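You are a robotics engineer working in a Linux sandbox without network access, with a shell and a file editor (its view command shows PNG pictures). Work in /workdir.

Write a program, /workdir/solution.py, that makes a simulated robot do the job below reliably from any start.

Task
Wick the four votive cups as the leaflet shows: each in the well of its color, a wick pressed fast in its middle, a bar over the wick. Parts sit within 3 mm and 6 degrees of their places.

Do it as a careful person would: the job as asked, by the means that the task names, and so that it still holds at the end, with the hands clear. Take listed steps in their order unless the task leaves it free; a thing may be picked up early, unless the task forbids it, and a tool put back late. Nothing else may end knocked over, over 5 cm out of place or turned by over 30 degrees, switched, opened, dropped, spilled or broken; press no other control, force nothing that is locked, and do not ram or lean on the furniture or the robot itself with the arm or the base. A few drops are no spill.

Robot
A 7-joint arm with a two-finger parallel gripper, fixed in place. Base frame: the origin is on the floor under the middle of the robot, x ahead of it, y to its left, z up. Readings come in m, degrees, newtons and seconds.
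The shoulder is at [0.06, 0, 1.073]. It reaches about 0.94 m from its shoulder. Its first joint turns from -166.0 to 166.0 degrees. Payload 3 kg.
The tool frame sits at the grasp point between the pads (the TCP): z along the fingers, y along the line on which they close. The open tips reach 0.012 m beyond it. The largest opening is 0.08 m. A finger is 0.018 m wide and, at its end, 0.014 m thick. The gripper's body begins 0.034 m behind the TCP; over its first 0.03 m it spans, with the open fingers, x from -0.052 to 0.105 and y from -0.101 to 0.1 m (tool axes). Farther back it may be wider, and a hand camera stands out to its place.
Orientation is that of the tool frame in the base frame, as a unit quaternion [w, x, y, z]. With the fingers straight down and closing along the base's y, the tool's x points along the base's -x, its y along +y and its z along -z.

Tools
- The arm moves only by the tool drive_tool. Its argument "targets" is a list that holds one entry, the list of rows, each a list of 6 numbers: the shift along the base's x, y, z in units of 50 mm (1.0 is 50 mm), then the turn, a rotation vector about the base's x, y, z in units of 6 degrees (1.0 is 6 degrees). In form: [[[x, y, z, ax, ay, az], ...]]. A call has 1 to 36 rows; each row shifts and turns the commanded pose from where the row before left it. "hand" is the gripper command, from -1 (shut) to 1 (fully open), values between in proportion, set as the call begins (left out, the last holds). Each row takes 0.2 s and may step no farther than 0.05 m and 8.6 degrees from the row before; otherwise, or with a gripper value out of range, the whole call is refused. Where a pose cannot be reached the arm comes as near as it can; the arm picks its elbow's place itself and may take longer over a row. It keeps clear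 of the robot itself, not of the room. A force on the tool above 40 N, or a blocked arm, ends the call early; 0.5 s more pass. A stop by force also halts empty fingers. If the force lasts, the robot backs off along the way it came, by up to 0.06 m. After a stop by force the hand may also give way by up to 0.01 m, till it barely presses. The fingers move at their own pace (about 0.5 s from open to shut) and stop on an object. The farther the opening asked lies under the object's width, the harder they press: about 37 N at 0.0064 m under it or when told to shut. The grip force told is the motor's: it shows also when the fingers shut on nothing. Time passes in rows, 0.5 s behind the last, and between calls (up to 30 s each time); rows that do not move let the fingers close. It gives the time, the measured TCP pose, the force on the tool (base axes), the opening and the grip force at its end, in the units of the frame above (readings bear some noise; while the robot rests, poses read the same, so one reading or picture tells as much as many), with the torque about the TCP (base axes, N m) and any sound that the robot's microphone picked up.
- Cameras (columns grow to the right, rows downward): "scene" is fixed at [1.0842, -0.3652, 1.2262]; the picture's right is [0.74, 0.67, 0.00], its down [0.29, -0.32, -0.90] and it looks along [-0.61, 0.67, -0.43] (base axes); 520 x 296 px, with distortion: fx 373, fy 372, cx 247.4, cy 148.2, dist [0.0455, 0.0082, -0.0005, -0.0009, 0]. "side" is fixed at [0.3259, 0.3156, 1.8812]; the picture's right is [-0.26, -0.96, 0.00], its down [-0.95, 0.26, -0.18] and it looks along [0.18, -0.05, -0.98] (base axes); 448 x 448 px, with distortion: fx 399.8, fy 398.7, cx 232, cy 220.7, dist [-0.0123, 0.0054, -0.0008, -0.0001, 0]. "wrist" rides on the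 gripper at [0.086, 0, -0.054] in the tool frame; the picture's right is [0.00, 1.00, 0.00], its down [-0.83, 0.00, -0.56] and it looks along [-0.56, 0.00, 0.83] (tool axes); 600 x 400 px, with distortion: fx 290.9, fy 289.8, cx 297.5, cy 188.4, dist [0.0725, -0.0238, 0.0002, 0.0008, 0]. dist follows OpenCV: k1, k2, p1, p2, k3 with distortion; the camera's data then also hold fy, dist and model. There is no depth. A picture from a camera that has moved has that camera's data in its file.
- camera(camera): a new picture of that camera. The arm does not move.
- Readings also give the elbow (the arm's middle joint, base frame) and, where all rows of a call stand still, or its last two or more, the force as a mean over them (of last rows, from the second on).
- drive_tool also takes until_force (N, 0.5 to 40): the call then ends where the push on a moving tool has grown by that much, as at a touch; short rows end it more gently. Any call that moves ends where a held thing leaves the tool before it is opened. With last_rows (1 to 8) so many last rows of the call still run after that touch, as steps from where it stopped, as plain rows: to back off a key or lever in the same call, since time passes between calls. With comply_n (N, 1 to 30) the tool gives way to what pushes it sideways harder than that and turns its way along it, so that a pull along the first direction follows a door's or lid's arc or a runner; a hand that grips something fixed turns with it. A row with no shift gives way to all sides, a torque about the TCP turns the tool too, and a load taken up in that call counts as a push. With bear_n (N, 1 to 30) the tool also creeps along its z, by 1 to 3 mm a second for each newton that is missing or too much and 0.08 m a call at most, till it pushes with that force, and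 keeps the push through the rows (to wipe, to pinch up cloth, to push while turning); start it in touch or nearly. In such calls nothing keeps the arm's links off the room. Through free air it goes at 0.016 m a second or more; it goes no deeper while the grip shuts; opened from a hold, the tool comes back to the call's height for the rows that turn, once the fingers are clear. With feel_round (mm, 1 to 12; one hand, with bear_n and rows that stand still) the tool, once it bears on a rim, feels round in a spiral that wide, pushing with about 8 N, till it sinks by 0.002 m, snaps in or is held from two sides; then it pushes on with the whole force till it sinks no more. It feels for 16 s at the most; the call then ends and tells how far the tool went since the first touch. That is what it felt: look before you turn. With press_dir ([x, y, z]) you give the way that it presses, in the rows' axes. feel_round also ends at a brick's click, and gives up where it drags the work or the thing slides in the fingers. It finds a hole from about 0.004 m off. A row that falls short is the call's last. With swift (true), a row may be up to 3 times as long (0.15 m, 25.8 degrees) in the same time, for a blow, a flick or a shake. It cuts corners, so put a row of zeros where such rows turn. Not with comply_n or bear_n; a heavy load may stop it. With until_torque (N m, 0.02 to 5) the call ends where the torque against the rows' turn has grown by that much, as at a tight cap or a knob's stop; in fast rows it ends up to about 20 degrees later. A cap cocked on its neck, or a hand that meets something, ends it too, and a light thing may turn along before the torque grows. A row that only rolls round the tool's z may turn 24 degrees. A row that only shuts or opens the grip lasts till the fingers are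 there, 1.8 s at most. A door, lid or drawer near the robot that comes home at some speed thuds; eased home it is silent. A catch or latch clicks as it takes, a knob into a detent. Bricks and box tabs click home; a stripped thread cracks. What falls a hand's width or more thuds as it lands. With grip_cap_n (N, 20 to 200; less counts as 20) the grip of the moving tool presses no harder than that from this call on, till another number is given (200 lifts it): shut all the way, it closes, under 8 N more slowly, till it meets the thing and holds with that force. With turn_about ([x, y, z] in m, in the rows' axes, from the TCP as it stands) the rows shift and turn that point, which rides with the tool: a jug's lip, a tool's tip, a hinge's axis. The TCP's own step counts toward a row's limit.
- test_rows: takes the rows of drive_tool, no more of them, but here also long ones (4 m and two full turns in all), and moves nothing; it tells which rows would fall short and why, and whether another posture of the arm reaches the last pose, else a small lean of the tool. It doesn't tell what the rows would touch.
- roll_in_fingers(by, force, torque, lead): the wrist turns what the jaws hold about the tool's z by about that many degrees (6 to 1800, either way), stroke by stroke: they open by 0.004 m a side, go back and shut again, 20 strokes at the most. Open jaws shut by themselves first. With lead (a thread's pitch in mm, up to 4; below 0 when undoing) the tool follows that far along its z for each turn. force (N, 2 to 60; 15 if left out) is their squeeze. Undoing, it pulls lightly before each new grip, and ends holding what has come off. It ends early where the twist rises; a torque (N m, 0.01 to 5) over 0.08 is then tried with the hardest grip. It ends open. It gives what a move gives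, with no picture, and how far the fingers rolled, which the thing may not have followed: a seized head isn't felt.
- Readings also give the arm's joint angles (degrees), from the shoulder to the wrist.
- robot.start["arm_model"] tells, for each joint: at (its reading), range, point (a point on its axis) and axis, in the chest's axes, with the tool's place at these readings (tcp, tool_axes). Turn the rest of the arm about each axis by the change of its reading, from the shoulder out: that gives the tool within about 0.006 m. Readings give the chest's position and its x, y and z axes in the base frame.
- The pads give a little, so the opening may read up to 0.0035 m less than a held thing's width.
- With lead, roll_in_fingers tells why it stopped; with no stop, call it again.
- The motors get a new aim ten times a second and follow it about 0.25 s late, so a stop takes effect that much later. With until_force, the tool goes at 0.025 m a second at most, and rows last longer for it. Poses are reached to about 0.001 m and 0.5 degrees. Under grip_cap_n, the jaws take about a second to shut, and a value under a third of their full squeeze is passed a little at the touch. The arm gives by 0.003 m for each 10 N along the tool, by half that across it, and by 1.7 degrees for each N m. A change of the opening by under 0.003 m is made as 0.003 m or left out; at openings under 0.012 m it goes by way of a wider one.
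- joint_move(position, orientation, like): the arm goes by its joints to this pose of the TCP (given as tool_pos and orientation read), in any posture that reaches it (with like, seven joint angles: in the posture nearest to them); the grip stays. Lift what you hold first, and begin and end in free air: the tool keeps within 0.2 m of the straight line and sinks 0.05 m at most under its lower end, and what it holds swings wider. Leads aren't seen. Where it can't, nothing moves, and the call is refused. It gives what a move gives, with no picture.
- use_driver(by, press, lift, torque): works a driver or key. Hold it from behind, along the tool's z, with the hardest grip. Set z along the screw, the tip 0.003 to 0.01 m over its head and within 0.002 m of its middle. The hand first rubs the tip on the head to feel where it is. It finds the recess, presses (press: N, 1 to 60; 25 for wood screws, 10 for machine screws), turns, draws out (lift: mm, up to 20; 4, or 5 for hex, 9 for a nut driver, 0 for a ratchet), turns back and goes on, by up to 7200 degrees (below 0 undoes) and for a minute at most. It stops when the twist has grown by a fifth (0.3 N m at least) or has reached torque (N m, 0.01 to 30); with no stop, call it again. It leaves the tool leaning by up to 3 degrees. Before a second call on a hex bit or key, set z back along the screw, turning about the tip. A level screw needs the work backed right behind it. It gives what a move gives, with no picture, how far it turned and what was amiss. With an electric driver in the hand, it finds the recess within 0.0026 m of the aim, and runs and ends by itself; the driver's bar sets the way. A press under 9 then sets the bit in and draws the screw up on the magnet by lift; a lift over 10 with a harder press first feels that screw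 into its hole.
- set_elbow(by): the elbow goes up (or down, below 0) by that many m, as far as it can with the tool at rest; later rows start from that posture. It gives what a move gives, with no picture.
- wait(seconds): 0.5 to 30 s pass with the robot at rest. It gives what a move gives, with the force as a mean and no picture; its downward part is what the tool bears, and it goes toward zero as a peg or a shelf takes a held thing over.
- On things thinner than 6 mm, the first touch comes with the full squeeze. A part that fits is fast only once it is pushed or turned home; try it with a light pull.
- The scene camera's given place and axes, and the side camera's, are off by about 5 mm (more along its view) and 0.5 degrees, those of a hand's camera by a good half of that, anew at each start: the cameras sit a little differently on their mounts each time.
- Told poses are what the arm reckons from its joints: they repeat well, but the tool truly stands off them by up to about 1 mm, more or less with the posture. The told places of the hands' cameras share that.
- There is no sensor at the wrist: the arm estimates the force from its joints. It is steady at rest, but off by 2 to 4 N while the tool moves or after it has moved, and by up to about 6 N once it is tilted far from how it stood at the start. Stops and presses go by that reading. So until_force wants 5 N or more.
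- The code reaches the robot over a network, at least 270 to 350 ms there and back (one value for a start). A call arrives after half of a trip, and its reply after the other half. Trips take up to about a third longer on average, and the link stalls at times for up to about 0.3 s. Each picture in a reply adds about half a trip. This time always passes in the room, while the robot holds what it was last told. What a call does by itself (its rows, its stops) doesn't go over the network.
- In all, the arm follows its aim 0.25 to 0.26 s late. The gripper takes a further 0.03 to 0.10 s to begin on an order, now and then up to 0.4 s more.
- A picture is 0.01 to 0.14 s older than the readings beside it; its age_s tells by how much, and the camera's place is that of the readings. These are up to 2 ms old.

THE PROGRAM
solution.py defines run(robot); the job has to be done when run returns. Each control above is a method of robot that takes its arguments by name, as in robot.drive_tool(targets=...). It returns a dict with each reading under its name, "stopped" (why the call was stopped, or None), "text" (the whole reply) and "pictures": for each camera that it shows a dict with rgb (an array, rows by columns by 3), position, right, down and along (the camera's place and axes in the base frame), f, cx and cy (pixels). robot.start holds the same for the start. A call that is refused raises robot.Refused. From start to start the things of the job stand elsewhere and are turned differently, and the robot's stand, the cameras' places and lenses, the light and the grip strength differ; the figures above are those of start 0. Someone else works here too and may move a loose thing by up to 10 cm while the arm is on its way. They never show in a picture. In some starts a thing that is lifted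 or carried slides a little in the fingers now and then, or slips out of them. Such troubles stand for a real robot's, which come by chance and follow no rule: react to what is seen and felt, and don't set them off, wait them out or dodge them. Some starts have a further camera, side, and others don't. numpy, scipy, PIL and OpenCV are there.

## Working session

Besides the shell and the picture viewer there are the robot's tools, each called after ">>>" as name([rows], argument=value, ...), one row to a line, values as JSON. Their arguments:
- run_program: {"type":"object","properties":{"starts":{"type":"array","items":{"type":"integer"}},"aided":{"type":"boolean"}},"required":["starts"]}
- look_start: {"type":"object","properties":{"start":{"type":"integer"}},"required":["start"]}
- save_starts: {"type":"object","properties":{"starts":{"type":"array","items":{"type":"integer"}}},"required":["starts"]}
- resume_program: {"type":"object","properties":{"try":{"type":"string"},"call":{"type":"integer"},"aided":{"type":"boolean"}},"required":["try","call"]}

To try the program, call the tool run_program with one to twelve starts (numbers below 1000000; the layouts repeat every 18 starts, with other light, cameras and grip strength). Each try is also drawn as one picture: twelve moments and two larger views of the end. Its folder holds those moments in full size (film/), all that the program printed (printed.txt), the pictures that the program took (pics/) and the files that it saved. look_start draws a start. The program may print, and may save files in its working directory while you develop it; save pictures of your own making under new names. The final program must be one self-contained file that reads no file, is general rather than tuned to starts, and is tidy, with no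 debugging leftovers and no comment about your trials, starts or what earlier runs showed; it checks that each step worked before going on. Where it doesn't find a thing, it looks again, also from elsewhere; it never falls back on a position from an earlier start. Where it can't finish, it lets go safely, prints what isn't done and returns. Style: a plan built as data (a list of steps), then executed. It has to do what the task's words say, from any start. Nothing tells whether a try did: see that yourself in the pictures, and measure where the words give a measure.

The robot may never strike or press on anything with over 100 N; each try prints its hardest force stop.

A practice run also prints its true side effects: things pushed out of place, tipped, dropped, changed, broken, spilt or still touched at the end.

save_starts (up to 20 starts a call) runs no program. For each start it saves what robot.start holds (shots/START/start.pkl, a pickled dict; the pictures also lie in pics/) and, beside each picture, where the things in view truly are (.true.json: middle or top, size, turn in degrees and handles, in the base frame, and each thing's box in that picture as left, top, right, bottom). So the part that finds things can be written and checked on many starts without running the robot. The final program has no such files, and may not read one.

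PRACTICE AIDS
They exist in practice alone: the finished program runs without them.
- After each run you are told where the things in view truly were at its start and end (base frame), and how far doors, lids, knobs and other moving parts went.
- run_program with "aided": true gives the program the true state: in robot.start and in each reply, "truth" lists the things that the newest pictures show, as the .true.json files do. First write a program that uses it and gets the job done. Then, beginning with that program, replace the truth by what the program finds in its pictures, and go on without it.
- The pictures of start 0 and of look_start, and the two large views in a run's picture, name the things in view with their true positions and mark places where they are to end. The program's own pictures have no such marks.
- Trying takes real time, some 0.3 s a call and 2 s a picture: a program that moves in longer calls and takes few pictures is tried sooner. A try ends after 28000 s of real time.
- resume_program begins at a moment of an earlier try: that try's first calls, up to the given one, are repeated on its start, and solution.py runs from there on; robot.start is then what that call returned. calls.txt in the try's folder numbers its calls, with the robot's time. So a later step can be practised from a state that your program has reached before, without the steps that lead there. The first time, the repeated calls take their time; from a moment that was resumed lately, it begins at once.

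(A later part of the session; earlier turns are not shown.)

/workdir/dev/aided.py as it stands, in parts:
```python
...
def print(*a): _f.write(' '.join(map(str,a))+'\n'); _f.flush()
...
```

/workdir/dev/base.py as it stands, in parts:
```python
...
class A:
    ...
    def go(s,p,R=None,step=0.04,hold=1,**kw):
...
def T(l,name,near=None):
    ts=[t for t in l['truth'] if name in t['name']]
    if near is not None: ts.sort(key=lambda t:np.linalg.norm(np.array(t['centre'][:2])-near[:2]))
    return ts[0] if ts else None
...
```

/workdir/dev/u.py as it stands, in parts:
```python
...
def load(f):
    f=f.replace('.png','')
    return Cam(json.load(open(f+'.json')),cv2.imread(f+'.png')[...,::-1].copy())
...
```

```bash
cd /workdir; cat dev/m.py; python3 - <<'E'
import json,glob
L=json.load(open('runs/016_start20/log.json')); F=sorted(glob.glob('runs/016_start20/pics/*wrist.png'))[1:]
print(len(L),len(F))
print(' '.join(f"{f.split('/')[-1][:3]}:{l['tag'].replace(' ','_')}" for l,f in zip(L,F)))
print(json.dumps(L[7]['truth'],indent=0)[:2500].replace('\n',''))
E
python3 dev/m.py dev/a.png 3 1 $(ls runs/016_start20/pics/*wrist.png | sed -n '2,10p')
```

```text
import sys,cv2,numpy as np
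# m.py out cols scale files...
out,cols,sc=sys.argv[1],int(sys.argv[2]),float(sys.argv[3])
ims=[]
for f in sys.argv[4:]:
    im=cv2.imread(f); im=cv2.resize(im,None,fx=sc,fy=sc,interpolation=cv2.INTER_CUBIC if sc>1 else cv2.INTER_AREA)
    cv2.putText(im,f.split('/')[-1][:-4],(3,14),0,0.5,(0,255,255),1); ims.append(im)
H=max(i.shape[0] for i in ims);W=max(i.shape[1] for i in ims)
ims=[cv2.copyMakeBorder(i,0,H-i.shape[0],0,W-i.shape[1],0) for i in ims]
while len(ims)%cols: ims.append(ims[0]*0)
cv2.imwrite(out,np.vstack([np.hstack(ims[i:i+cols]) for i in range(0,len(ims),cols)]))
98 98
002:survey 005:survey 007:survey 010:survey 012:survey 014:survey 017:plate 020:plate 023:plate 025:plate 029:hover_white 031:near_white 036:lifted_white 040:over_white 042:low_white 045:seated_white 048:placed_white 051:hover_green 053:near_green 058:lifted_green 062:over_green 064:low_green 067:seated_green 070:placed_green 073:hover_blue 075:near_blue 080:lifted_blue 084:over_blue 086:low_blue 089:seated_blue 092:placed_blue 095:hover_red 097:near_red 102:lifted_red 105:over_red 108:low_red 110:seated_red 114:placed_red 116:hover_wick 119:near_wick 123:lifted_wick 127:over_wick 129:low_wick 133:seated_wick 135:pull_wick 139:placed_wick 142:hover_wick 144:near_wick 149:lifted_wick 152:over_wick 154:low_wick 158:seated_wick 160:pull_wick 164:placed_wick 167:hover_wick 169:near_wick 173:lifted_wick 177:over_wick 179:low_wick 182:seated_wick 184:pull_wick 189:placed_wick 191:hover_wick 193:near_wick 198:lifted_wick 201:over_wick 203:low_wick 207:seated_wick 209:pull_wick 213:placed_wick 216:hover_bar 218:near_bar 222:lifted_bar 226:over_bar 228:low_bar 230:seated_bar 233:placed_bar 236:hover_bar 238:near_bar 242:lifted_bar 246:over_bar 248:low_bar 250:seated_bar 253:placed_bar 255:hover_bar 258:near_bar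 262:lifted_bar 265:over_bar 267:low_bar 270:seated_bar 273:placed_bar 275:hover_bar 277:near_bar 281:lifted_bar 285:over_bar 287:low_bar 289:seated_bar 292:placed_bar
[{"name": "pouring plate","centre": [0.31,0.586,0.75],"size": [0.35,0.11,0.02],"yaw": -139.0,"tilt": 0,"foot_top_z": [0.74,0.76]},{"name": "white votive cup","centre": [0.185,0.658,0.766],"size": [0.056,0.056,0.052],"yaw": -85.0,"tilt": 0,"foot_top_z": [0.74,0.792]},{"name": "votive wick","centre": [0.48,0.448,0.777],"size": [0.02,0.02,0.075],"yaw": 171.0,"tilt": 0,"foot_top_z": [0.74,0.815]},{"name": "centering bar","centre": [0.407,0.47,0.747],"size": [0.074,0.016,0.014],"yaw": 150.0,"tilt": 0,"foot_top_z": [0.74,0.754]},{"name": "green votive cup","centre": [0.11,0.576,0.766],"size": [0.056,0.056,0.052],"yaw": 19.0,"tilt": 0,"foot_top_z": [0.74,0.792]},{"name": "votive wick","centre": [0.541,0.441,0.777],"size": [0.02,0.02,0.075],"yaw": 87.0,"tilt": 0,"foot_top_z": [0.74,0.815]},{"name": "centering bar","centre": [0.617,0.508,0.747],"size": [0.074,0.016,0.014],"yaw": -142.0,"tilt": 0,"foot_top_z": [0.74,0.754]},{"name": "blue votive cup","centre": [0.028,0.644,0.766],"size": [0.056,0.056,0.052],"yaw": 163.0,"tilt": 0,"foot_top_z": [0.74,0.792]},{"name": "votive wick","centre": [0.721,0.342,0.777],"size": [0.02,0.02,0.075],"yaw": -60.0,"tilt": 0,"foot_top_z": [0.74,0.815]},{"name": "centering bar","centre": [0.67,0.463,0.747],"size": [0.074,0.016,0.014],"yaw": -103.0,"tilt": 0,"foot_top_z": [0.74,0.754]},{"name": "red votive cup","centre": [0.109,0.736,0.766],"size": [0.056,0.056,0.052],"yaw": 79.0,"tilt": 0,"foot_top_z": [0.74,0.792]},{"name": "votive wick","centre": [0.693,0.29,0.777],"size": [0.02,0.02,0.075],"yaw": -7.0,"tilt": 0,"foot_top_z": [0.74,0.815]},{"name": "centering bar","centre": [0.518,0.128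,0.747],"size": [0.074,0.016,0.014],"yaw": 28.0,"tilt": 0,"foot_top_z": [0.74,0.754]},{"name": "leaflet","centre": [0.562,0.796,0.873],"size": [0.42,0.193,0.265],"yaw": -46.0,"tilt": 0,"foot_top_z": [0.74,1.005]}]
```

View /workdir/dev/a.png

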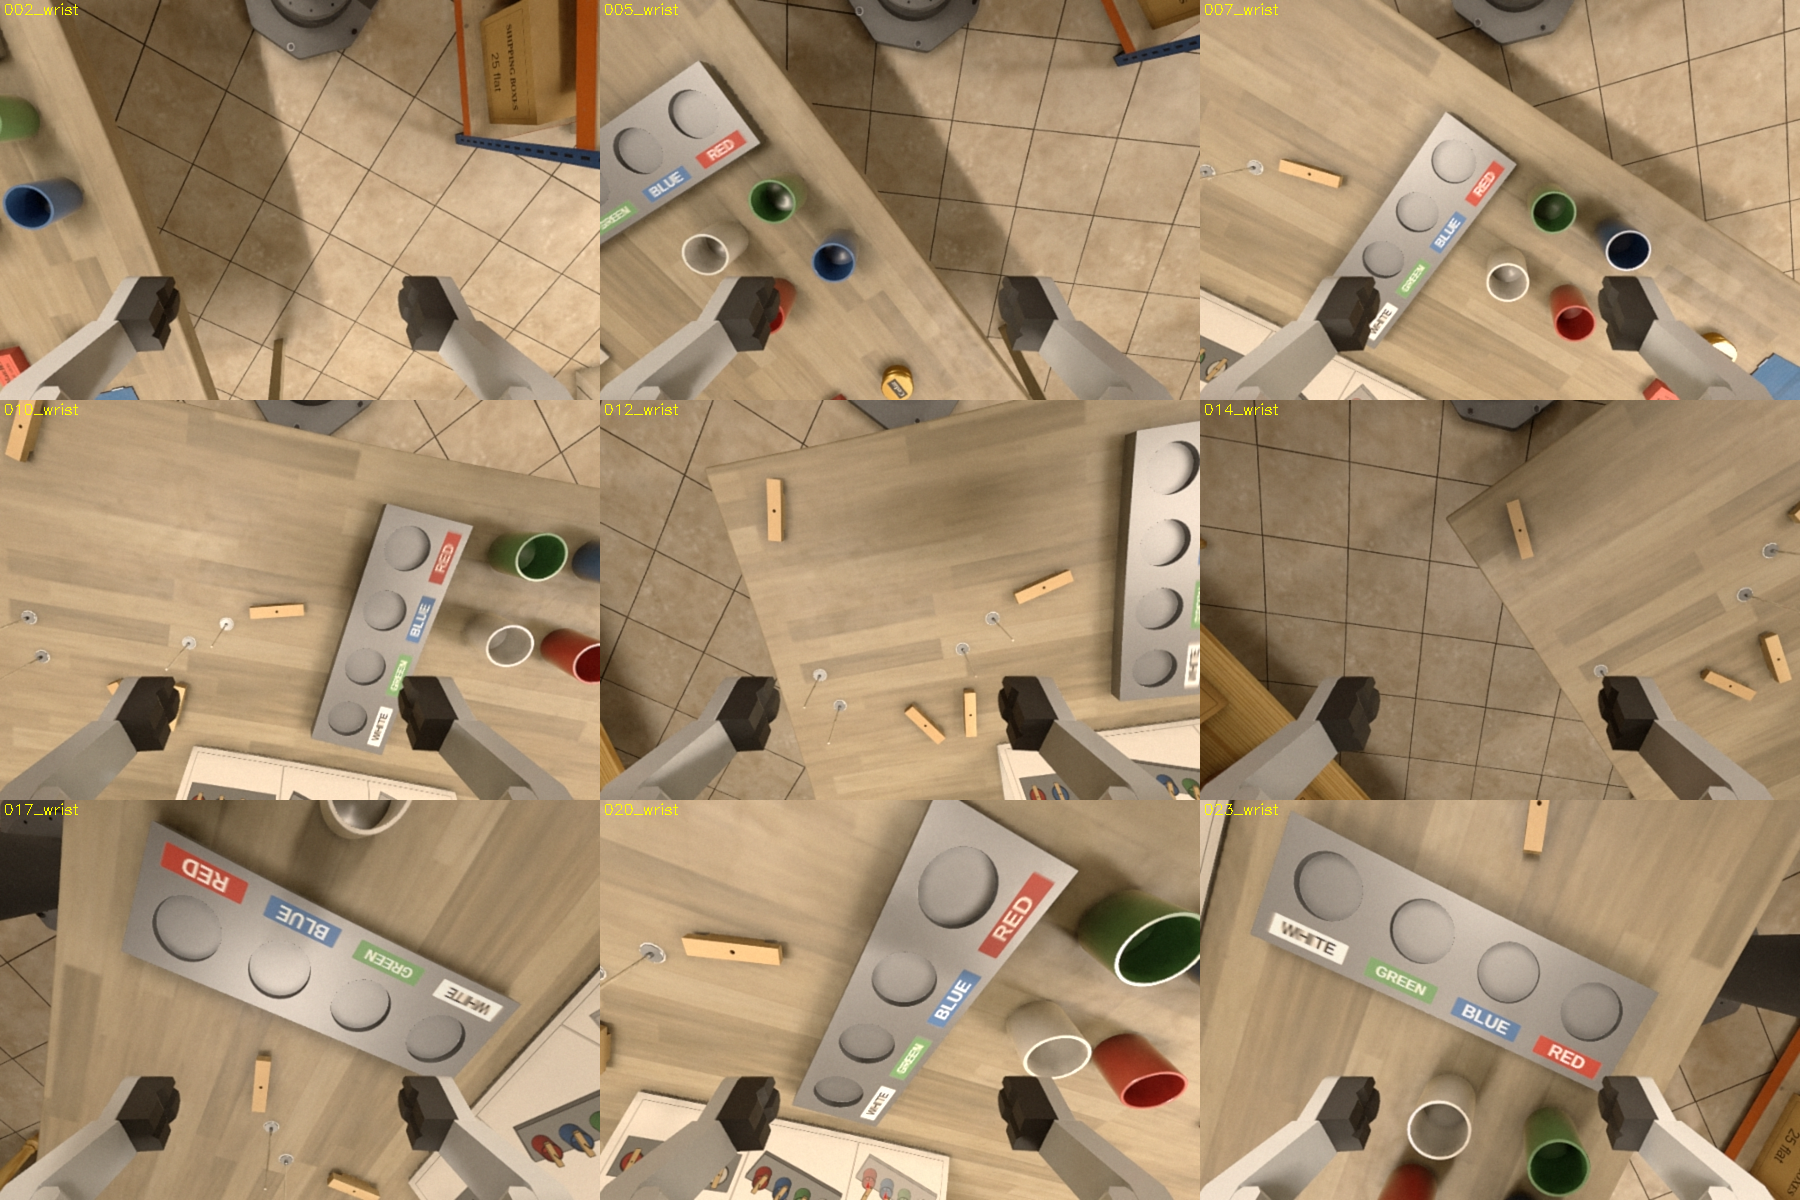

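```bash
cd /workdir; P=runs/016_start20/pics; python3 dev/m.py dev/a.png 3 1 $(for i in 029 031 036 040 042 048 116 119 123 127 129 139; do echo $P/${i}_wrist.png; done);  python3 dev/m.py dev/b.png 3 1 $(for i in 133 135 216 218 222 226 228 230 292; do echo $P/${i}_wrist.png; done)
```

```text
(no output)
```

View /workdir/dev/a.png

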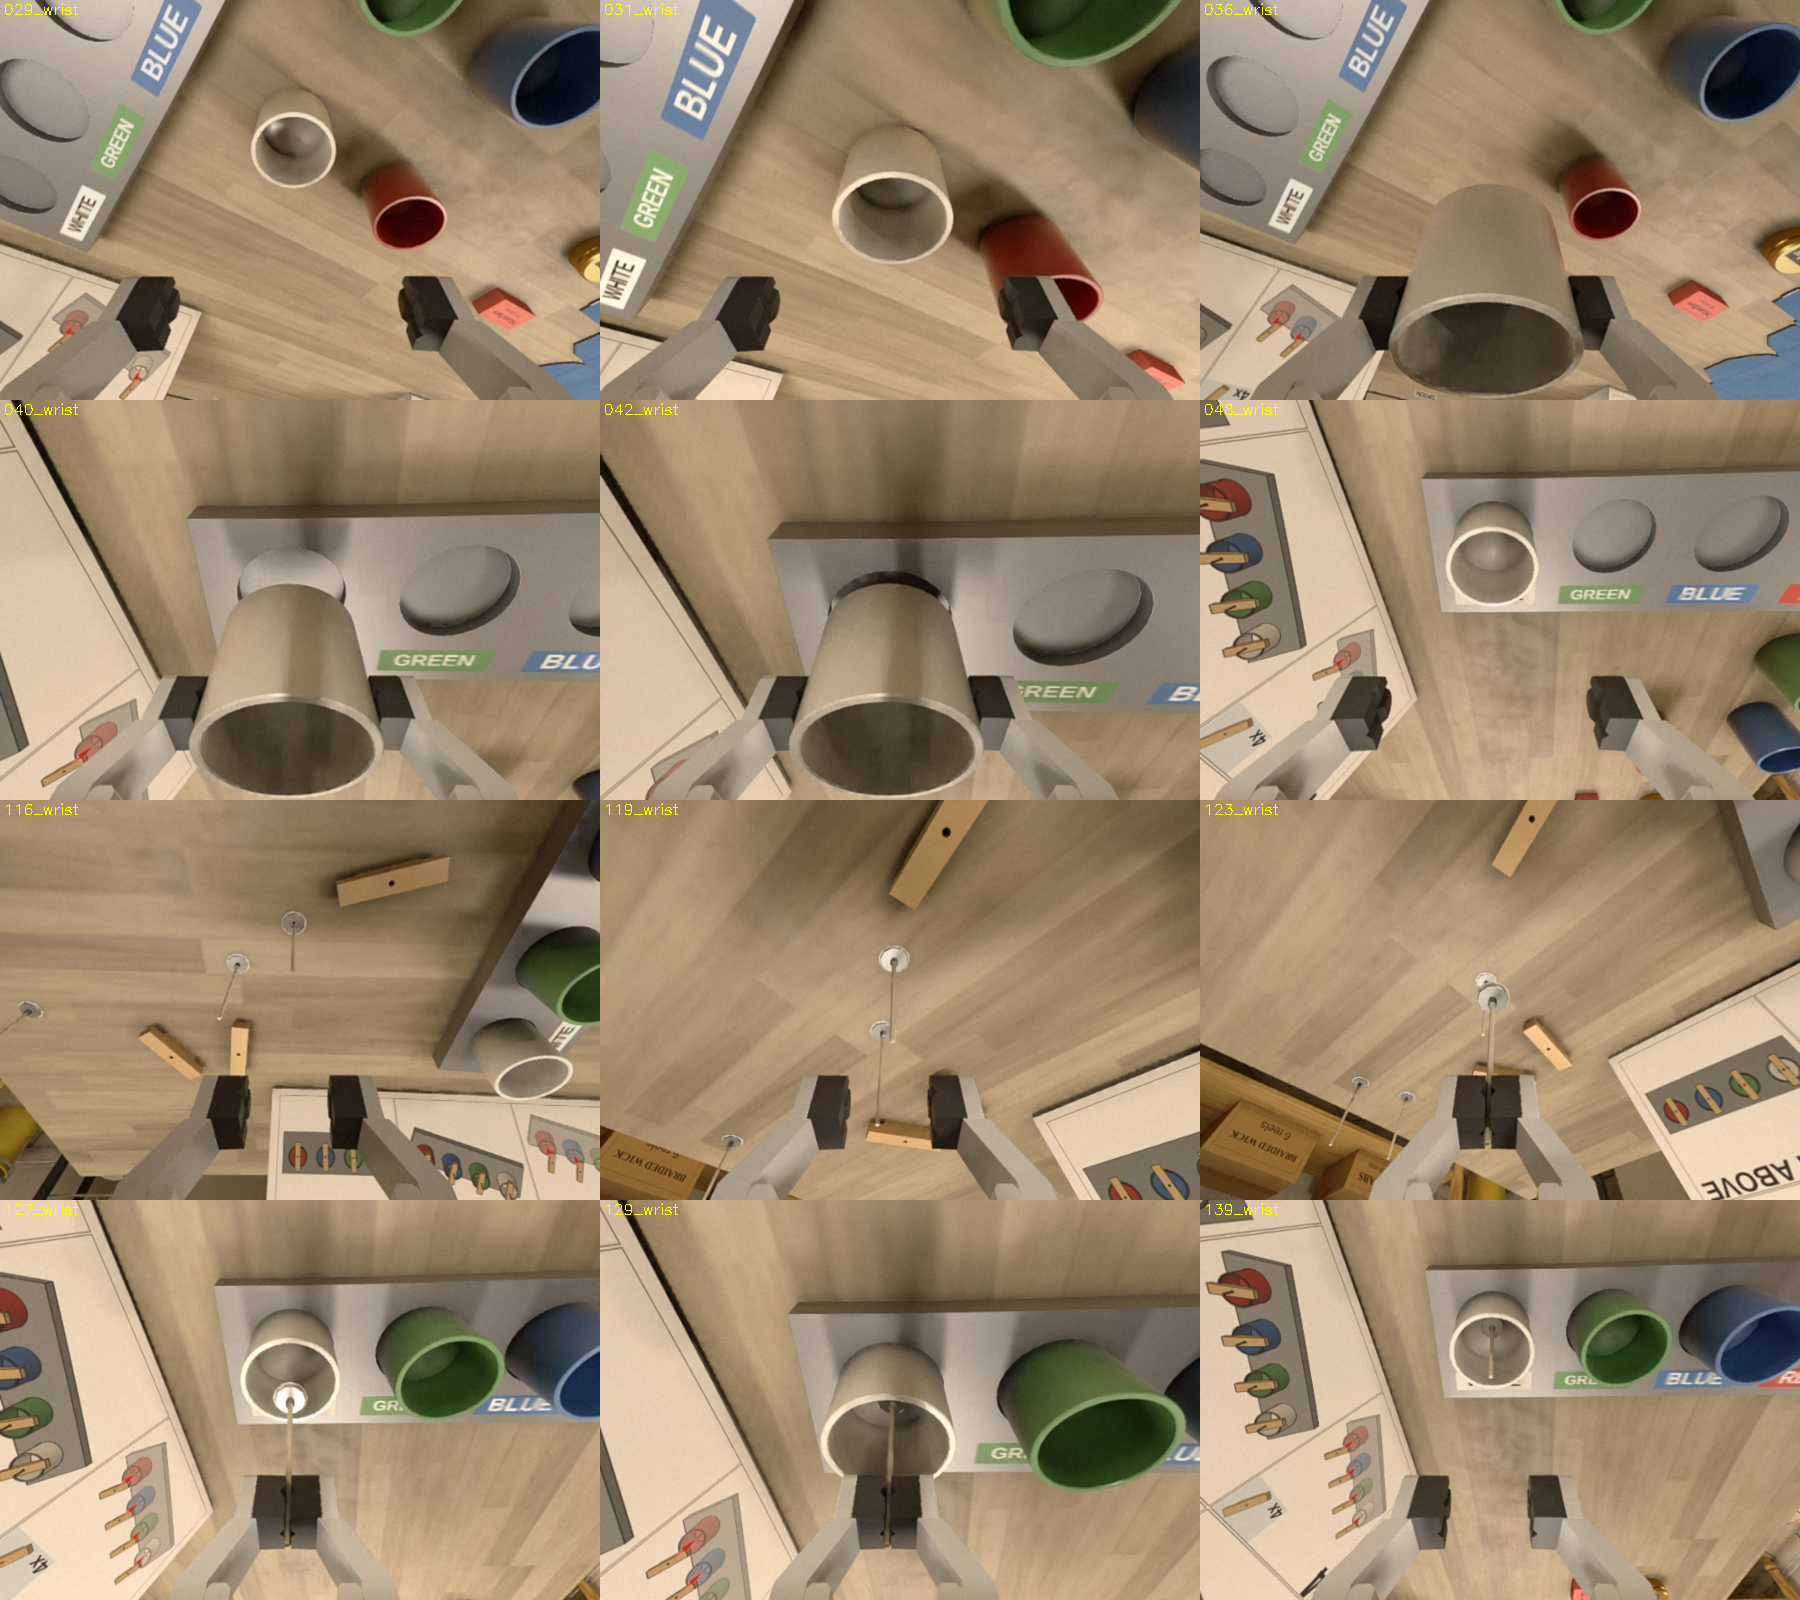

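View /workdir/dev/b.png

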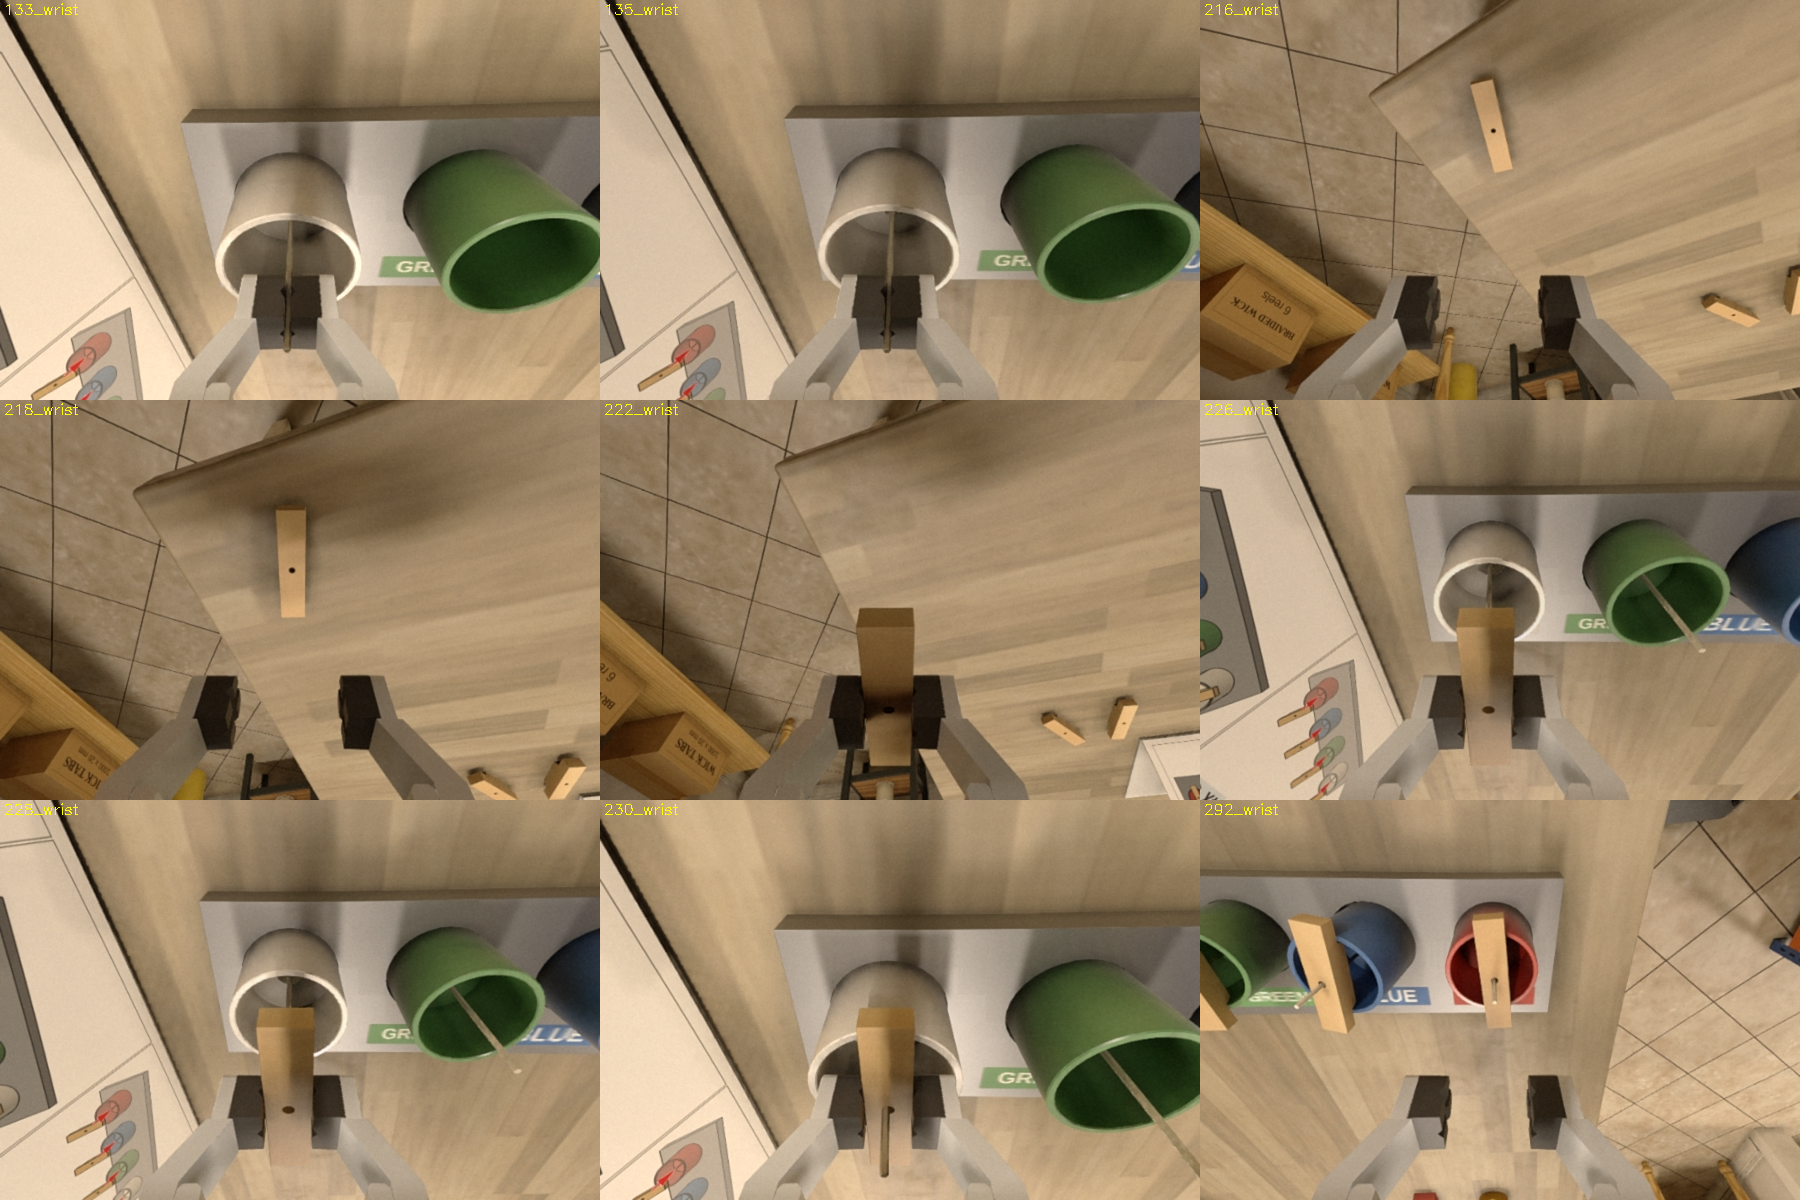

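```bash
cd /workdir; cat > dev/exp3.py <<'E'
def run(robot):
    a=A(robot); R=a.R; cup=a.p*[1,1,0]+[0,0.0005,0]
    def st(tag): l=a.last; print(tag,np.round((a.p-cup)*1000,1).tolist(),l['force'],end=' | ')
    def rel(d,n=1,hold=2,**kw):
        a.last=robot.drive_tool(targets=[[list(np.array(d)/n/0.05)+[0,0,0]]*n+[[0]*6]*hold],**kw); a.p=np.array(a.last['tool_pos'])
    def check():
        rel([0,0,0.005],3,1)
        l=robot.camera(camera='wrist'); c=T(l,'cup',a.p); ok=c['foot_top_z'][0]>0.7535; w=T(l,'wick',a.p); print('STUCK' if ok else 'loose',w['centre'],w['tilt'],c['centre'],c['tilt'])
        rel([0,0,-0.005],3,1)
        return ok
    def stick():
        for d in (0.004,0.004,0.005):
            a.go(cup+[0,0,0.845],R,step=0.01); a.go(cup+[0,0,0.833],R,step=0.01)
            rel([0,0,-0.025],13,0,until_force=6); st('touch')
            rel([0,0,-d],2,3); st('push'); rel([0,0,d],2,1)
            if check(): return True
    if not stick(): return
    for ax in (0,1):
        for d in (0.002,0.004,0.007,0.012):
            v=np.zeros(3); v[ax]=d
            rel(v,3,2); st('side'); rel(-v,3,1)
            if not check(): 
                if not stick(): return
                break
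    for d in (0.005,0.007,0.009,0.011,0.013):
        rel([0,0,-d],5,3); st('push%g'%d); rel([0,0,d],5,1)
        if not check(): return
E
cat dev/base.py dev/exp3.py > solution.py
```

```text
(no output)
```

>>> resume_program(try="016_start20", call=106, aided=true)

```text
start 20: the program ran to its end; ended at 212 s after 24 calls; force stops 0; side effects: vt wick1 is still touched; picture: runs/019_start20/film.png
truly, at the start (base frame, m): pouring plate middle [0.31, 0.586, 0.75], turned -139.0 degrees; white votive cup middle [0.185, 0.658, 0.766], turned -85.0 degrees; votive wick middle [0.48, 0.448, 0.777], turned 171.0 degrees; centering bar middle [0.407, 0.47, 0.747], turned 150.0 degrees; green votive cup middle [0.11, 0.576, 0.766], turned 19.0 degrees; votive wick middle [0.541, 0.441, 0.777], turned 87.0 degrees; centering bar middle [0.617, 0.508, 0.747], turned -142.0 degrees; blue votive cup middle [0.028, 0.644, 0.766], turned 163.0 degrees; votive wick middle [0.721, 0.342, 0.777], turned -60.0 degrees; centering bar middle [0.67, 0.463, 0.747], turned -103.0 degrees; red votive cup middle [0.109, 0.736, 0.766], turned 79.0 degrees; votive wick middle [0.693, 0.29, 0.777], turned -7.0 degrees; centering bar middle [0.518, 0.128, 0.747], turned 28.0 degrees
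truly, at the end (base frame, m): pouring plate middle [0.31, 0.586, 0.75], turned -139.0 degrees; white votive cup middle [0.415, 0.662, 0.778], turned -34.0 degrees; votive wick middle [0.415, 0.661, 0.797], turned -49.0 degrees; centering bar middle [0.407, 0.47, 0.747], turned 150.0 degrees; green votive cup middle [0.35, 0.605, 0.778], turned 64.0 degrees; votive wick middle [0.541, 0.441, 0.777], turned 87.0 degrees; centering bar middle [0.617, 0.508, 0.747], turned -142.0 degrees; blue votive cup middle [0.285, 0.548, 0.778], turned -159.0 degrees; votive wick middle [0.721, 0.342, 0.777], turned -60.0 degrees; centering bar middle [0.67, 0.463, 0.747], turned -103.0 degrees; red votive cup middle [0.221, 0.491, 0.778], turned 124.0 degrees; votive wick middle [0.693, 0.29, 0.777], turned -7.0 degrees; centering bar middle [0.518, 0.128, 0.747], turned 28.0 degrees; leaflet middle [0.562, 0.796, 0.873], turned -46.0 degrees
touch [0.8, 0.2, 824.0] [-0.9, 0.3, -0.4] | push [0.9, 0.9, 823.1] [-2.4, -0.6, 4.7] | loose [0.415, 0.661, 0.802] 1 [0.415, 0.662, 0.778] 0
touch [0.5, 0.3, 821.9] [-1.2, 0.0, 0.0] | push [0.7, 1.0, 821.1] [-1.7, 0.1, 7.4] | loose [0.415, 0.661, 0.802] 1 [0.415, 0.662, 0.778] 0
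touch [0.9, 0.3, 820.6] [-1.9, 0.6, 1.1] | push [0.2, 0.3, 819.5] [-2.2, -0.3, 6.8] | loose [0.415, 0.661, 0.802] 0 [0.415, 0.662, 0.778] 0
```

```bash
cd /workdir; for r in 004 005 006 007 008 009 010 011 012 013 014 017 018; do echo "== $r"; head -c 1800 runs/${r}_start*/printed.txt; done 2>/dev/null | cut -c1-170 | head -230
```

```text
== 004
go [0.254 0.508 0.86 ] -> [0.2542, 0.5078, 0.8597] [-0.001, -0.292, 0.956, 0.0] F [0.5, -0.1, -0.4] open 0.08 0.2 stop None t 2.1 []
   truth {'name': 'green votive cup', 'centre': [0.254, 0.508, 0.766], 'size': [0.056, 0.056, 0.052], 'yaw': -152.0, 'tilt': 0, 'foot_top_z': [0.74, 0.792]}
go [0.254 0.508 0.777] -> [0.2542, 0.5075, 0.7771] [-0.002, -0.291, 0.957, 0.0] F [-0.7, 0.2, 0.9] open 0.08 0.1 stop None t 4.7 []
   truth {'name': 'green votive cup', 'centre': [0.254, 0.508, 0.766], 'size': [0.056, 0.056, 0.052], 'yaw': -152.0, 'tilt': 0, 'foot_top_z': [0.74, 0.792]}
go [0.2542 0.5075 0.7771] -> [0.2541, 0.5077, 0.7774] [0.002, -0.291, 0.957, 0.0] F [-0.4, 0.2, 0.6] open 0.0558 21.5 stop None t 8.2 []
time_s: 8.2
tool_pos: [0.2541, 0.5077, 0.7774]
orientation: [0.002, -0.291, 0.957, 0.0]
force: [-0.4, 0.2, 0.6]
mean force: [-0.29, 0.24, 0.72]
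moment: [-0.02, 0.0, 0.16]
opening: 0.0558
grasp_force: 21.5
joint angles: [60.9, 30.3, 7.2, 126.9, -9.6, 23.3, 42.1]
elbow: [0.1632, 0.2059, 1.305]
joints allow a turn about the tool's z of: [120.0, -290.0]
chest position: [-0.0001, 0.0001, 1.0729]
chest axes: [[1.0, 0.0, 0.0], [0.0, 1.0, 0.0], [0.0, 0.0, 1.0]]
   truth {'name': 'green votive cup', 'centre': [0.254, 0.507, 0.766], 'size': [0.056, 0.056, 0.052], 'yaw': -153.0, 'tilt': 0, 'foot_top_z': [0.74, 0.792]}
go [0.254 0.508 0.86 ] -> [0.2537, 0.5078, 0.8597] [-0.001, -0.296, 0.955, 0.001] F [-2.3, -1.0, -1.2] open 0.0558 21.0 stop None t 10.8 []
   truth {'name': 'green votive cup', 'centre': [0.254, 0.507, 0.848], 'size': [0.056, 0.056, 0.052], 'yaw': -152.0, 'tilt': 0, 'foot_top_z': [0.822, 0.874]}
go [0.4577 0.5554 0.86  ] -> [0.4587, 0.5551, 0.8593] [-0.001, -0.291, 0.957, 0.0] F [-1.4, -0.9, -0.1] open 0.0558 20.3 stop None t 13.5 []
   truth {'name': 'green votiv== 005
go [0.457 0.554 0.825] -> [0.4575, 0.5542, 0.8244] [0.001, -0.292, 0.956, 0.001] F [-0.3, -0.5, 0.0] open 0.03 0.1 stop None t 83.8 []
go [0.4575 0.5542 0.8244] -> [0.4575, 0.5541, 0.8248] [0.001, -0.292, 0.956, 0.001] F [-0.5, 0.1, 0.4] open 0.002 40.5 stop None t 85.8 []
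   truth wick ([0.458, 0.553, 0.796], 154.0, 0, [0.758, 0.833])
   truth green ([0.457, 0.554, 0.778], -150.0, 0, [0.752, 0.804])
go [0.4575 0.5541 0.8298] -> [0.4572, 0.5542, 0.8296] [0.001, -0.292, 0.956, 0.001] F [-1.7, 0.5, -1.5] open 0.002 40.7 stop None t 88.9 []
      > mean force: [-1.77, 0.5, -1.37]
   truth wick ([0.458, 0.553, 0.8], 154.0, 0, [0.763, 0.838])
   truth green ([0.457, 0.554, 0.783], -150.0, 0, [0.756, 0.809])
go [0.4572 0.5542 0.8246] -> [0.4573, 0.5544, 0.8252] [0.0, -0.295, 0.956, -0.002] F [-0.3, 0.2, 0.3] open 0.002 41.1 stop None t 91.9 []
      > mean force: [-0.42, 0.06, 0.22]
   truth wick ([0.458, 0.554, 0.796], 154.0, 0, [0.758, 0.833])
   truth green ([0.457, 0.554, 0.778], -149.0, 0, [0.752, 0.804])
go [0.4573 0.5544 0.8252] -> [0.4573, 0.5544, 0.8251] [0.0, -0.295, 0.956, -0.002] F [-0.4, 0.0, 0.4] open 0.03 0.0 stop None t 94.5 []
go [0.457 0.554 0.9  ] -> [0.4565, 0.5532, 0.9002] [-0.001, -0.292, 0.956, 0.001] F [-1.8, 0.2, 0.4] open 0.03 0.1 stop None t 96.1 []
go [0.666 0.337 0.86 ] -> [0.6669, 0.3375, 0.8601] [-0.001, -0.106, 0.994, -0.003] F [-1.5, 0.2, 0.6] open 0.0402 0.1 stop None t 98.8 []
go [0.666 0.337 0.86 ] -> [0.6655, 0.3368, 0.8599] [0.0, -0.102, 0.995, 0.002] F [-1.4, 0.9, 0.4] open 0.0402 0.0 stop None t 100.1 []
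go [0.666 0.337 0.86 ] -> [0.6661, 0.337, 0.8602] [0.0, -0.106, 0.994, 0.002] F [-1.3, 0.2, -0.2] open 0.0402 0.2 stop None t 101.3 []
go [0.666 0.337 0.86 ] -> [0.6661, 0.3373, 0.8604] [0.0, -0.103, 0.995, -0.003] F [-1.3, 0.5, -0.4] o== 006
go [0.4577 0.5537 0.85  ] -> [0.457, 0.5535, 0.8505] [0.0, -0.296, 0.955, 0.0] F [-1.5, 0.1, -1.2] open 0.0156 41.2 stop None t 122.1 []
go [0.4578 0.5544 0.846 ] -> [0.4581, 0.5547, 0.8453] [0.0, -0.292, 0.957, 0.0] F [-0.4, 0.0, -0.8] open 0.0156 41.1 stop None t 123.4 []
OFF 0.001 3.9218636261521806e-20
go [0.4578 0.5544 0.81  ] -> [0.458, 0.5548, 0.8155] [0.0, -0.292, 0.957, 0.0] F [-1.1, -0.6, 1.1] open 0.0156 40.0 stop stopped in row 18: the force on the tool changed 
   truth bar ([0.459, 0.554, 0.806], -146.0, 0, [0.799, 0.813])
   truth wick ([0.459, 0.554, 0.796], 154.0, 0, [0.758, 0.833])
   truth green ([0.458, 0.555, 0.778], -150.0, 0, [0.752, 0.804])
go [0.458  0.5548 0.85  ] -> [0.4581, 0.5549, 0.8497] [0.0, -0.292, 0.957, 0.0] F [-0.9, 0.0, -0.7] open 0.0156 40.7 stop None t 130.2 []
go [0.4587 0.5549 0.846 ] -> [0.4589, 0.5551, 0.8458] [0.0, -0.292, 0.957, 0.0] F [-1.8, 0.2, 0.0] open 0.0156 41.2 stop None t 131.4 []
OFF 0.002 7.843727252304361e-20
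go [0.4587 0.5549 0.81  ] -> [0.4584, 0.5546, 0.8152] [0.0, -0.292, 0.957, 0.0] F [-1.8, 0.8, 1.1] open 0.0156 41.4 stop stopped in row 18: the force on the tool changed 
   truth bar ([0.459, 0.554, 0.806], -146.0, 0, [0.799, 0.813])
   truth wick ([0.459, 0.554, 0.795], 154.0, 0, [0.758, 0.833])
   truth green ([0.458, 0.555, 0.778], -150.0, 0, [0.752, 0.804])
go [0.4584 0.5546 0.85  ] -> [0.4586, 0.5546, 0.8495] [0.0, -0.292, 0.957, 0.0] F [-2.0, -0.5, -1.1] open 0.0156 40.4 stop None t 138.3 []
go [0.4595 0.5555 0.846 ] -> [0.4596, 0.5558, 0.8465] [0.0, -0.292, 0.957, 0.0] F [-0.5, -0.6,== 007
{'stopped': None, 'text': 'would fall short: row 2 (row 2: the arm is stretched; short by 0.158 m and 0.0 degrees; no clear posture reaches the last pose from here)', 'wo

hover 0.008 [0.8, 8.1, 835.1] [-1.2, -0.1, -0.8] 0.002 40.7  []
   truth wick ([0.454, 0.562, 0.805], 154.0, 0, [0.768, 0.843])
touch [0.7, 8.1, 829.2] [-1.0, -0.8, 0.3] 0.002 41.2 stopped in row 6: th []
  push [0.8, 8.1, 829.1] [-0.9, -0.9, 2.3] 0.002 39.9  []
  push [1.1, 8.2, 829.1] [-1.6, -1.9, 5.7] 0.002 41.3  []
  push [1.1, 7.9, 829.0] [-1.5, -1.4, 7.5] 0.002 41.2  []
  push [1.4, 8.1, 829.0] [-2.1, -2.6, 11.0] 0.002 40.6  []
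  push [1.4, 8.2, 829.0] [-1.3, -2.5, 12.5] 0.002 40.4  []
   truth wick ([0.455, 0.562, 0.799], 154.0, 0, [0.761, 0.836])
  unload [-0.3, 8.0, 828.5] [-2.4, -0.4, 0.1] 0.002 40.8  []
  lift [0.4, 8.1, 832.9] [-1.9, -0.2, 0.2] 0.002 41.0  []
   truth wick ([0.454, 0.561, 0.803], 154.0, 0, [0.765, 0.84])
   truth green ([0.457, 0.554, 0.778], -150.0, 0, [0.752, 0.804])

hover 0.005 [0.4, 5.2, 835.2] [-1.8, -0.7, 0.5] 0.002 40.9  []
   truth wick ([0.456, 0.559, 0.805], 154.0, 0, [0.768, 0.843])
touch [0.7, 5.0, 824.3] [-1.6, 0.2, 0.0] 0.002 40.9 stopped in row 8: th []
  push [0.6, 4.9, 823.2] [-0.9, 0.1, -0.6] 0.002 40.9  []
  push [1.1, 4.5, 822.2] [0.2, 0.2, 2.0] 0.002 40.5  []
  push [0.5, 4.2, 822.2] [0.2, -1.7, 5.2] 0.002 40.8  []
  push [0.7, 4.2, 822.1] [-0.5, -2.5, 8.5] 0.002 41.2  []
  push [0.6, 4.4, 822.1] [0.6, -2.4, 10.3] 0.002 41.0  []
   truth wick ([0.456, 0.557, 0.796], 160.0, 1, [0.758, 0.833])
  unload [0.4, 4.5, 823.8] [-0.9, 0.0, 0.2] 0.002 41.3  []
  lift [0.2, 4.7, 828.4] [-1.7, 0.5, -0.4] 0.002 41.1  []
   truth wick ([0.455, 0.558, 0.802], 154.0, 1, [0.764, 0.84])
   truth green ([0.457, 0.555, 0.778], -150.0, 0, [0.752, 0.804])

hover 0.003 [-0.3, 3.5, 834.3] [-1.3, 0.4, -0.6] 0.002 40.8  []
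   truth wick ([0.455, 0.557, 0.808], 154.0, 1, [0.77, 0.846])
touch [0.2, 3.6, 822.2] [-1.4, 0.8, 0.9] 0.002 40.5 stopped i== 009
touch [0.1, 2.7, 825.6] [-1.6, -1.1, -0.4] 0.002 stopped in row 5: th []
  push 0.009 [0.7, 3.4, 825.5] [-3.1, -4.0, 14.7] 0.002  []
  lift [-0.8, 2.8, 829.4] [-1.0, 0.0, -0.1] 0.002  []
   truth wick ([0.456, 0.556, 0.799], 154.0, 1, [0.761, 0.837])
   truth green ([0.457, 0.555, 0.778], -150.0, 0, [0.752, 0.804])
touch [0.5, 3.3, 825.7] [-1.4, 0.5, 0.8] 0.002 stopped in row 5: th []
  push 0.011 [1.7, 3.7, 825.6] [-5.1, -2.8, 20.0] 0.002  []
  lift [0.4, 3.1, 829.2] [-1.3, -0.1, -0.3] 0.002  []
   truth wick ([0.456, 0.557, 0.799], 154.0, 1, [0.761, 0.837])
   truth green ([0.457, 0.555, 0.778], -150.0, 0, [0.752, 0.804])
touch [0.7, 3.2, 825.6] [-0.4, -0.1, -0.5] 0.002 stopped in row 6: th []
  push 0.013 [1.5, 3.7, 825.6] [-3.3, -5.7, 22.8] 0.002  []
  lift [-0.2, 2.8, 829.0] [-0.9, -0.9, 0.5] 0.002  []
   truth wick ([0.455, 0.556, 0.799], 154.0, 2, [0.761, 0.837])
   truth green ([0.457, 0.555, 0.778], -150.0, 0, [0.752, 0.804])
touch [0.5, 3.0, 825.8] [-1.3, 0.8, 0.7] 0.002 stopped in row 5: th []
  push 0.015 [2.0, 3.9, 825.3] [-4.6, -3.9, 25.8] 0.002  []
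  lift [0.5, 3.1, 829.2] [-1.3, -0.3, -0.5] 0.002  []
   truth wick ([0.456, 0.556, 0.8], 154.0, 2, [0.761, 0.838])
   truth green ([0.457, 0.555, 0.778], -150.0, 0, [0.752, 0.804])
touch [0.4, 3.3, 825.4] [-1.6, 0.9, -0.3] 0.002 stopped in row 5: th []
  push 0.017 [1.7, 4.2, 825.1] [-5.2, -4.5, 28.9] 0.002  []
  lift [0.0, 3.1, 829.2] [-1.1, -0.9, 0.1] 0.002  []
   truth wick ([0.455, 0.556, 0.8], 154.0, 2, [0.762, 0.838])
   truth green ([0.457, 0.555, 0.778], -151.0, 0, [0.752, 0.804])
touch [0.4, 0.2, 825.4] [-0.9, 0.3, 0.1] 0.002 stopped in row 6: th []
  push 0.009 [0.6, 0.5, 825.1] [-2.5, -2.3, 15.3] 0.002  []
  lift [-0.9, -0.2, 829.0] [-1.8, -0.3, -0.3] 0.002  []
   truth wick ([0.456, 0.553, 0.8], 15== 010
touch [0.3, 0.1, 825.6] [-1.9, -0.5, -0.1] 0.002 stopped in row 5: th []
  push 0.004 25 [0.8, 0.2, 825.4] [-3.1, -0.6, 6.8] 0.002  []
   truth wick ([0.459, 0.555, 0.795], 154.0, 0, [0.758, 0.833])
  lift [0.6, 0.4, 829.0] [-0.5, 0.1, -1.3] 0.002  []
   truth wick ([0.458, 0.555, 0.799], 154.0, 0, [0.761, 0.836])
   truth green ([0.457, 0.555, 0.781], -150.0, 0, [0.755, 0.807])
== 011
touch [0.3, -0.1, 825.5] [-1.8, -0.5, -0.4] 0.002 stopped in row 5: th []
  push 0.001 1 [0.4, -0.0, 825.5] [-1.4, -0.7, 1.4] 0.002  []
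   truth wick ([0.458, 0.554, 0.795], 154.0, 0, [0.758, 0.833])
  lift [0.0, -0.1, 828.9] [-1.1, -0.6, -0.4] 0.002  []
   truth wick ([0.458, 0.554, 0.799], 154.0, 0, [0.762, 0.837])
   truth green ([0.457, 0.554, 0.782], -150.0, 0, [0.755, 0.808])
== 012
touch (0, 0.009) [0.8, 8.7, 829.2] [-0.6, 0.3, 0.5] 0.002 stopped in row 5: th []
  push [1.2, 9.0, 829.0] [-1.1, -1.3, 11.7] 0.002  []
   truth wick ([0.454, 0.562, 0.799], 154.0, 0, [0.761, 0.836])
  lift [0.3, 9.6, 832.6] [-0.7, 1.9, -0.5] 0.002  []
   truth wick ([0.453, 0.562, 0.802], 154.0, 0, [0.765, 0.84])
   truth green ([0.457, 0.555, 0.778], -150.0, 0, [0.752, 0.804])
touch (0, 0.002) [0.3, 2.3, 825.6] [-1.1, 0.6, 0.9] 0.002 stopped in row 6: th []
  push [0.9, 2.8, 825.5] [-3.2, -1.5, 12.8] 0.002  []
   truth wick ([0.457, 0.557, 0.795], 154.0, 0, [0.758, 0.833])
  lift [0.1, 2.2, 828.8] [-0.2, -0.2, -0.7] 0.002  []
   truth wick ([0.457, 0.556, 0.799], 154.0, 1, [0.761, 0.837])
   truth green ([0.457, 0.555, 0.781], -150.0, 1, [0.755, 0.808])
   truth wick ([0.457, 0.556, 0.796], 154.0, 0, [0.758, 0.833])
   truth green ([0.457, 0.555, 0.778], -150.0, 0, [0.752, 0.804])
== 013
touch (0, 0.003) [-0.7, 2.6, 825.5] [-1.2, 0.4, 0.2] 0.002 stopped in row 7: th []
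  push [0.1, 3.3, 825.4] [-3.5, -2.8, 12.7] 0.002  []
   truth wick ([0.457, 0.557, 0.795], 154.0, 0, [0.758, 0.833])
  lift [-0.2, 2.9, 829.0] [-0.8, 1.0, -0.1] 0.002  []
   truth wick ([0.456, 0.557, 0.799], 154.0, 0, [0.761, 0.837])
   truth green ([0.457, 0.555, 0.778], -150.0, 0, [0.752, 0.804])
   truth wick ([0.457, 0.556, 0.796], 154.0, 2, [0.758, 0.834])
  lift [-0.3, 3.2, 829.2] [-0.1, -1.6, -0.6] 0.002  []
   truth wick ([0.456, 0.557, 0.799], 154.0, 1, [0.761, 0.837])
   truth green ([0.457, 0.555, 0.778], -150.0, 0, [0.752, 0.804])
touch (0, 0.002) [-0.1, 1.9, 825.7] [-0.8, -0.6, 0.7] 0.002 stopped in row 5: th []
  push [0.3, 1.9, 825.5] [-3.7, -3.0, 13.1] 0.002  []
   truth wick ([0.457, 0.556, 0.796], 154.0, 1, [0.758, 0.833])
  lift [0.1, 1.8, 829.3] [-1.6, -0.6, 0.4] 0.002  []
   truth wick ([0.457, 0.556, 0.799], 154.0, 1, [0.761, 0.837])
   truth green ([0.458, 0.556, 0.778], -150.0, 0, [0.752, 0.804])
   truth wick ([0.457, 0.556, 0.796], 154.0, 2, [0.758, 0.834])
  lift [-0.1, 1.9, 829.1] [-0.4, -0.2, -0.3] 0.002  []
   truth wick ([0.457, 0.556, 0.799], 154.0, 2, [0.761, 0.837])
   truth green ([0.458, 0.556, 0.778], -150.0, 0, [0.752, 0.804])
touch (0, 0.001) [0.1, 0.8, 825.7] [-2.1, 0.3, 1.3] 0.002 stopped in row 6: th []
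  push [0.6, 0.9, 825.6] [-5.0, -1.9, 13.6] 0.002  []
   truth wick ([0.458, 0.555, 0.796], 154.0, 2, [0.758, 0.834])
  lift [0.4, 0.8, 829.1] [-1.8, -0.1, 0.4] 0.002  []
   truth wick ([0.458, 0.555, 0.799], 154.0, 2, [0.761, 0.837])
   truth green ([0.458, 0.556, 0.778], -150.0, 0, [0.752, 0.804])
   truth wick ([0.457, 0.555, 0.796], 154.0, 1, [0.758, 0.833])
  lift [0.1, 0.7, 828.8] [-2.6, -1.5, 0.6] 0.002  []
   truth wick ([0.457, 0.555, 0.== 014
touch (0, 0) [0.8, 0.3, 826.8] [-1.6, -0.4, 1.4] 0.002 stopped in row 6: th []
  push [1.2, 1.0, 826.3] [-3.5, -2.2, 13.3] 0.002  []
   truth wick ([0.459, 0.555, 0.795], 154.0, 1, [0.758, 0.833])
  lift [0.3, 0.1, 829.6] [-0.9, -1.0, -0.5] 0.002  []
   truth wick ([0.458, 0.554, 0.799], 154.0, 1, [0.761, 0.837])
   truth green ([0.458, 0.555, 0.781], -150.0, 1, [0.755, 0.808])
   truth wick ([0.458, 0.554, 0.795], 154.0, 0, [0.758, 0.833])
   truth green ([0.458, 0.555, 0.778], -150.0, 0, [0.752, 0.804])
== 017
touch [0.0, 0.8, 823.7] [1.4, 0.7, -1.4] []
  push 0.001 1 [0.0, 0.9, 823.3] [0.7, 1.2, 0.3] []
     loose [0.415, 0.662, 0.8] 0 [0.415, 0.662, 0.778]
touch [0.9, -0.2, 822.9] [0.5, -1.0, 1.3] []
  push 0.004 1 [0.1, -0.3, 821.9] [0.0, -1.7, 5.4] []
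     STUCK [0.415, 0.661, 0.8] 0 [0.415, 0.662, 0.782]
== 018
touch [0.5, 0.9, 824.0] [0.5, -0.1, 1.0] []
  push [0.4, 0.7, 823.8] [-0.1, 0.9, 3.7] []
  push [0.3, 0.7, 823.3] [0.2, 0.2, 6.4] []
  push [0.7, 1.1, 822.7] [-1.3, -0.6, 6.0] []
  push [0.6, 0.9, 821.8] [-1.0, -1.1, 9.6] []
  push [0.8, 1.0, 820.9] [-0.4, -1.2, 12.7] []
  push [0.9, 1.1, 820.0] [-2.1, -2.6, 14.2] []
  unload [0.2, 0.1, 823.6] [0.5, 0.8, -1.8] []
  up [0.1, 0.2, 825.1] [0.8, 0.8, -2.6] []
  up [0.1, 0.3, 826.3] [0.0, -0.5, -2.6] []
  up [0.3, 0.2, 828.7] [-0.6, 0.2, -1.5] []
     loose [0.415, 0.662, 0.805] 1 [0.415, 0.662, 0.778]
touch [0.9, 0.1, 819.3] [-0.3, -1.0, 3.7] []
  push [0.3, -0.2, 818.5] [0.0, -0.5, 3.2] []
  push [0.5, 0.1, 817.6] [-1.2, -1.4, 6.0] []
  unload [0.2, -0.2, 818.0] [-0.9, -0.2, -0.5] []
  up [0.4, -0.1, 819.8] [0.7, 0.1, -1.8] []
  up [0.5, -0.1, 821.5] [0.0, 1.0, -0.7] []
  up [0.2, -0.3, 823.1] [-0.6, 0.1, -1.4] []
     STUCK [0.415, 0.661, 0.801] 0 [0.415, 0.662, 0.783]
  hard push [0.7, 0.9, 817.9] [-4.5, -5.5, 20.5] []
     loose [0.415, 0.662, 0.8] 1 [0.415, 0.662, 0.778]
```

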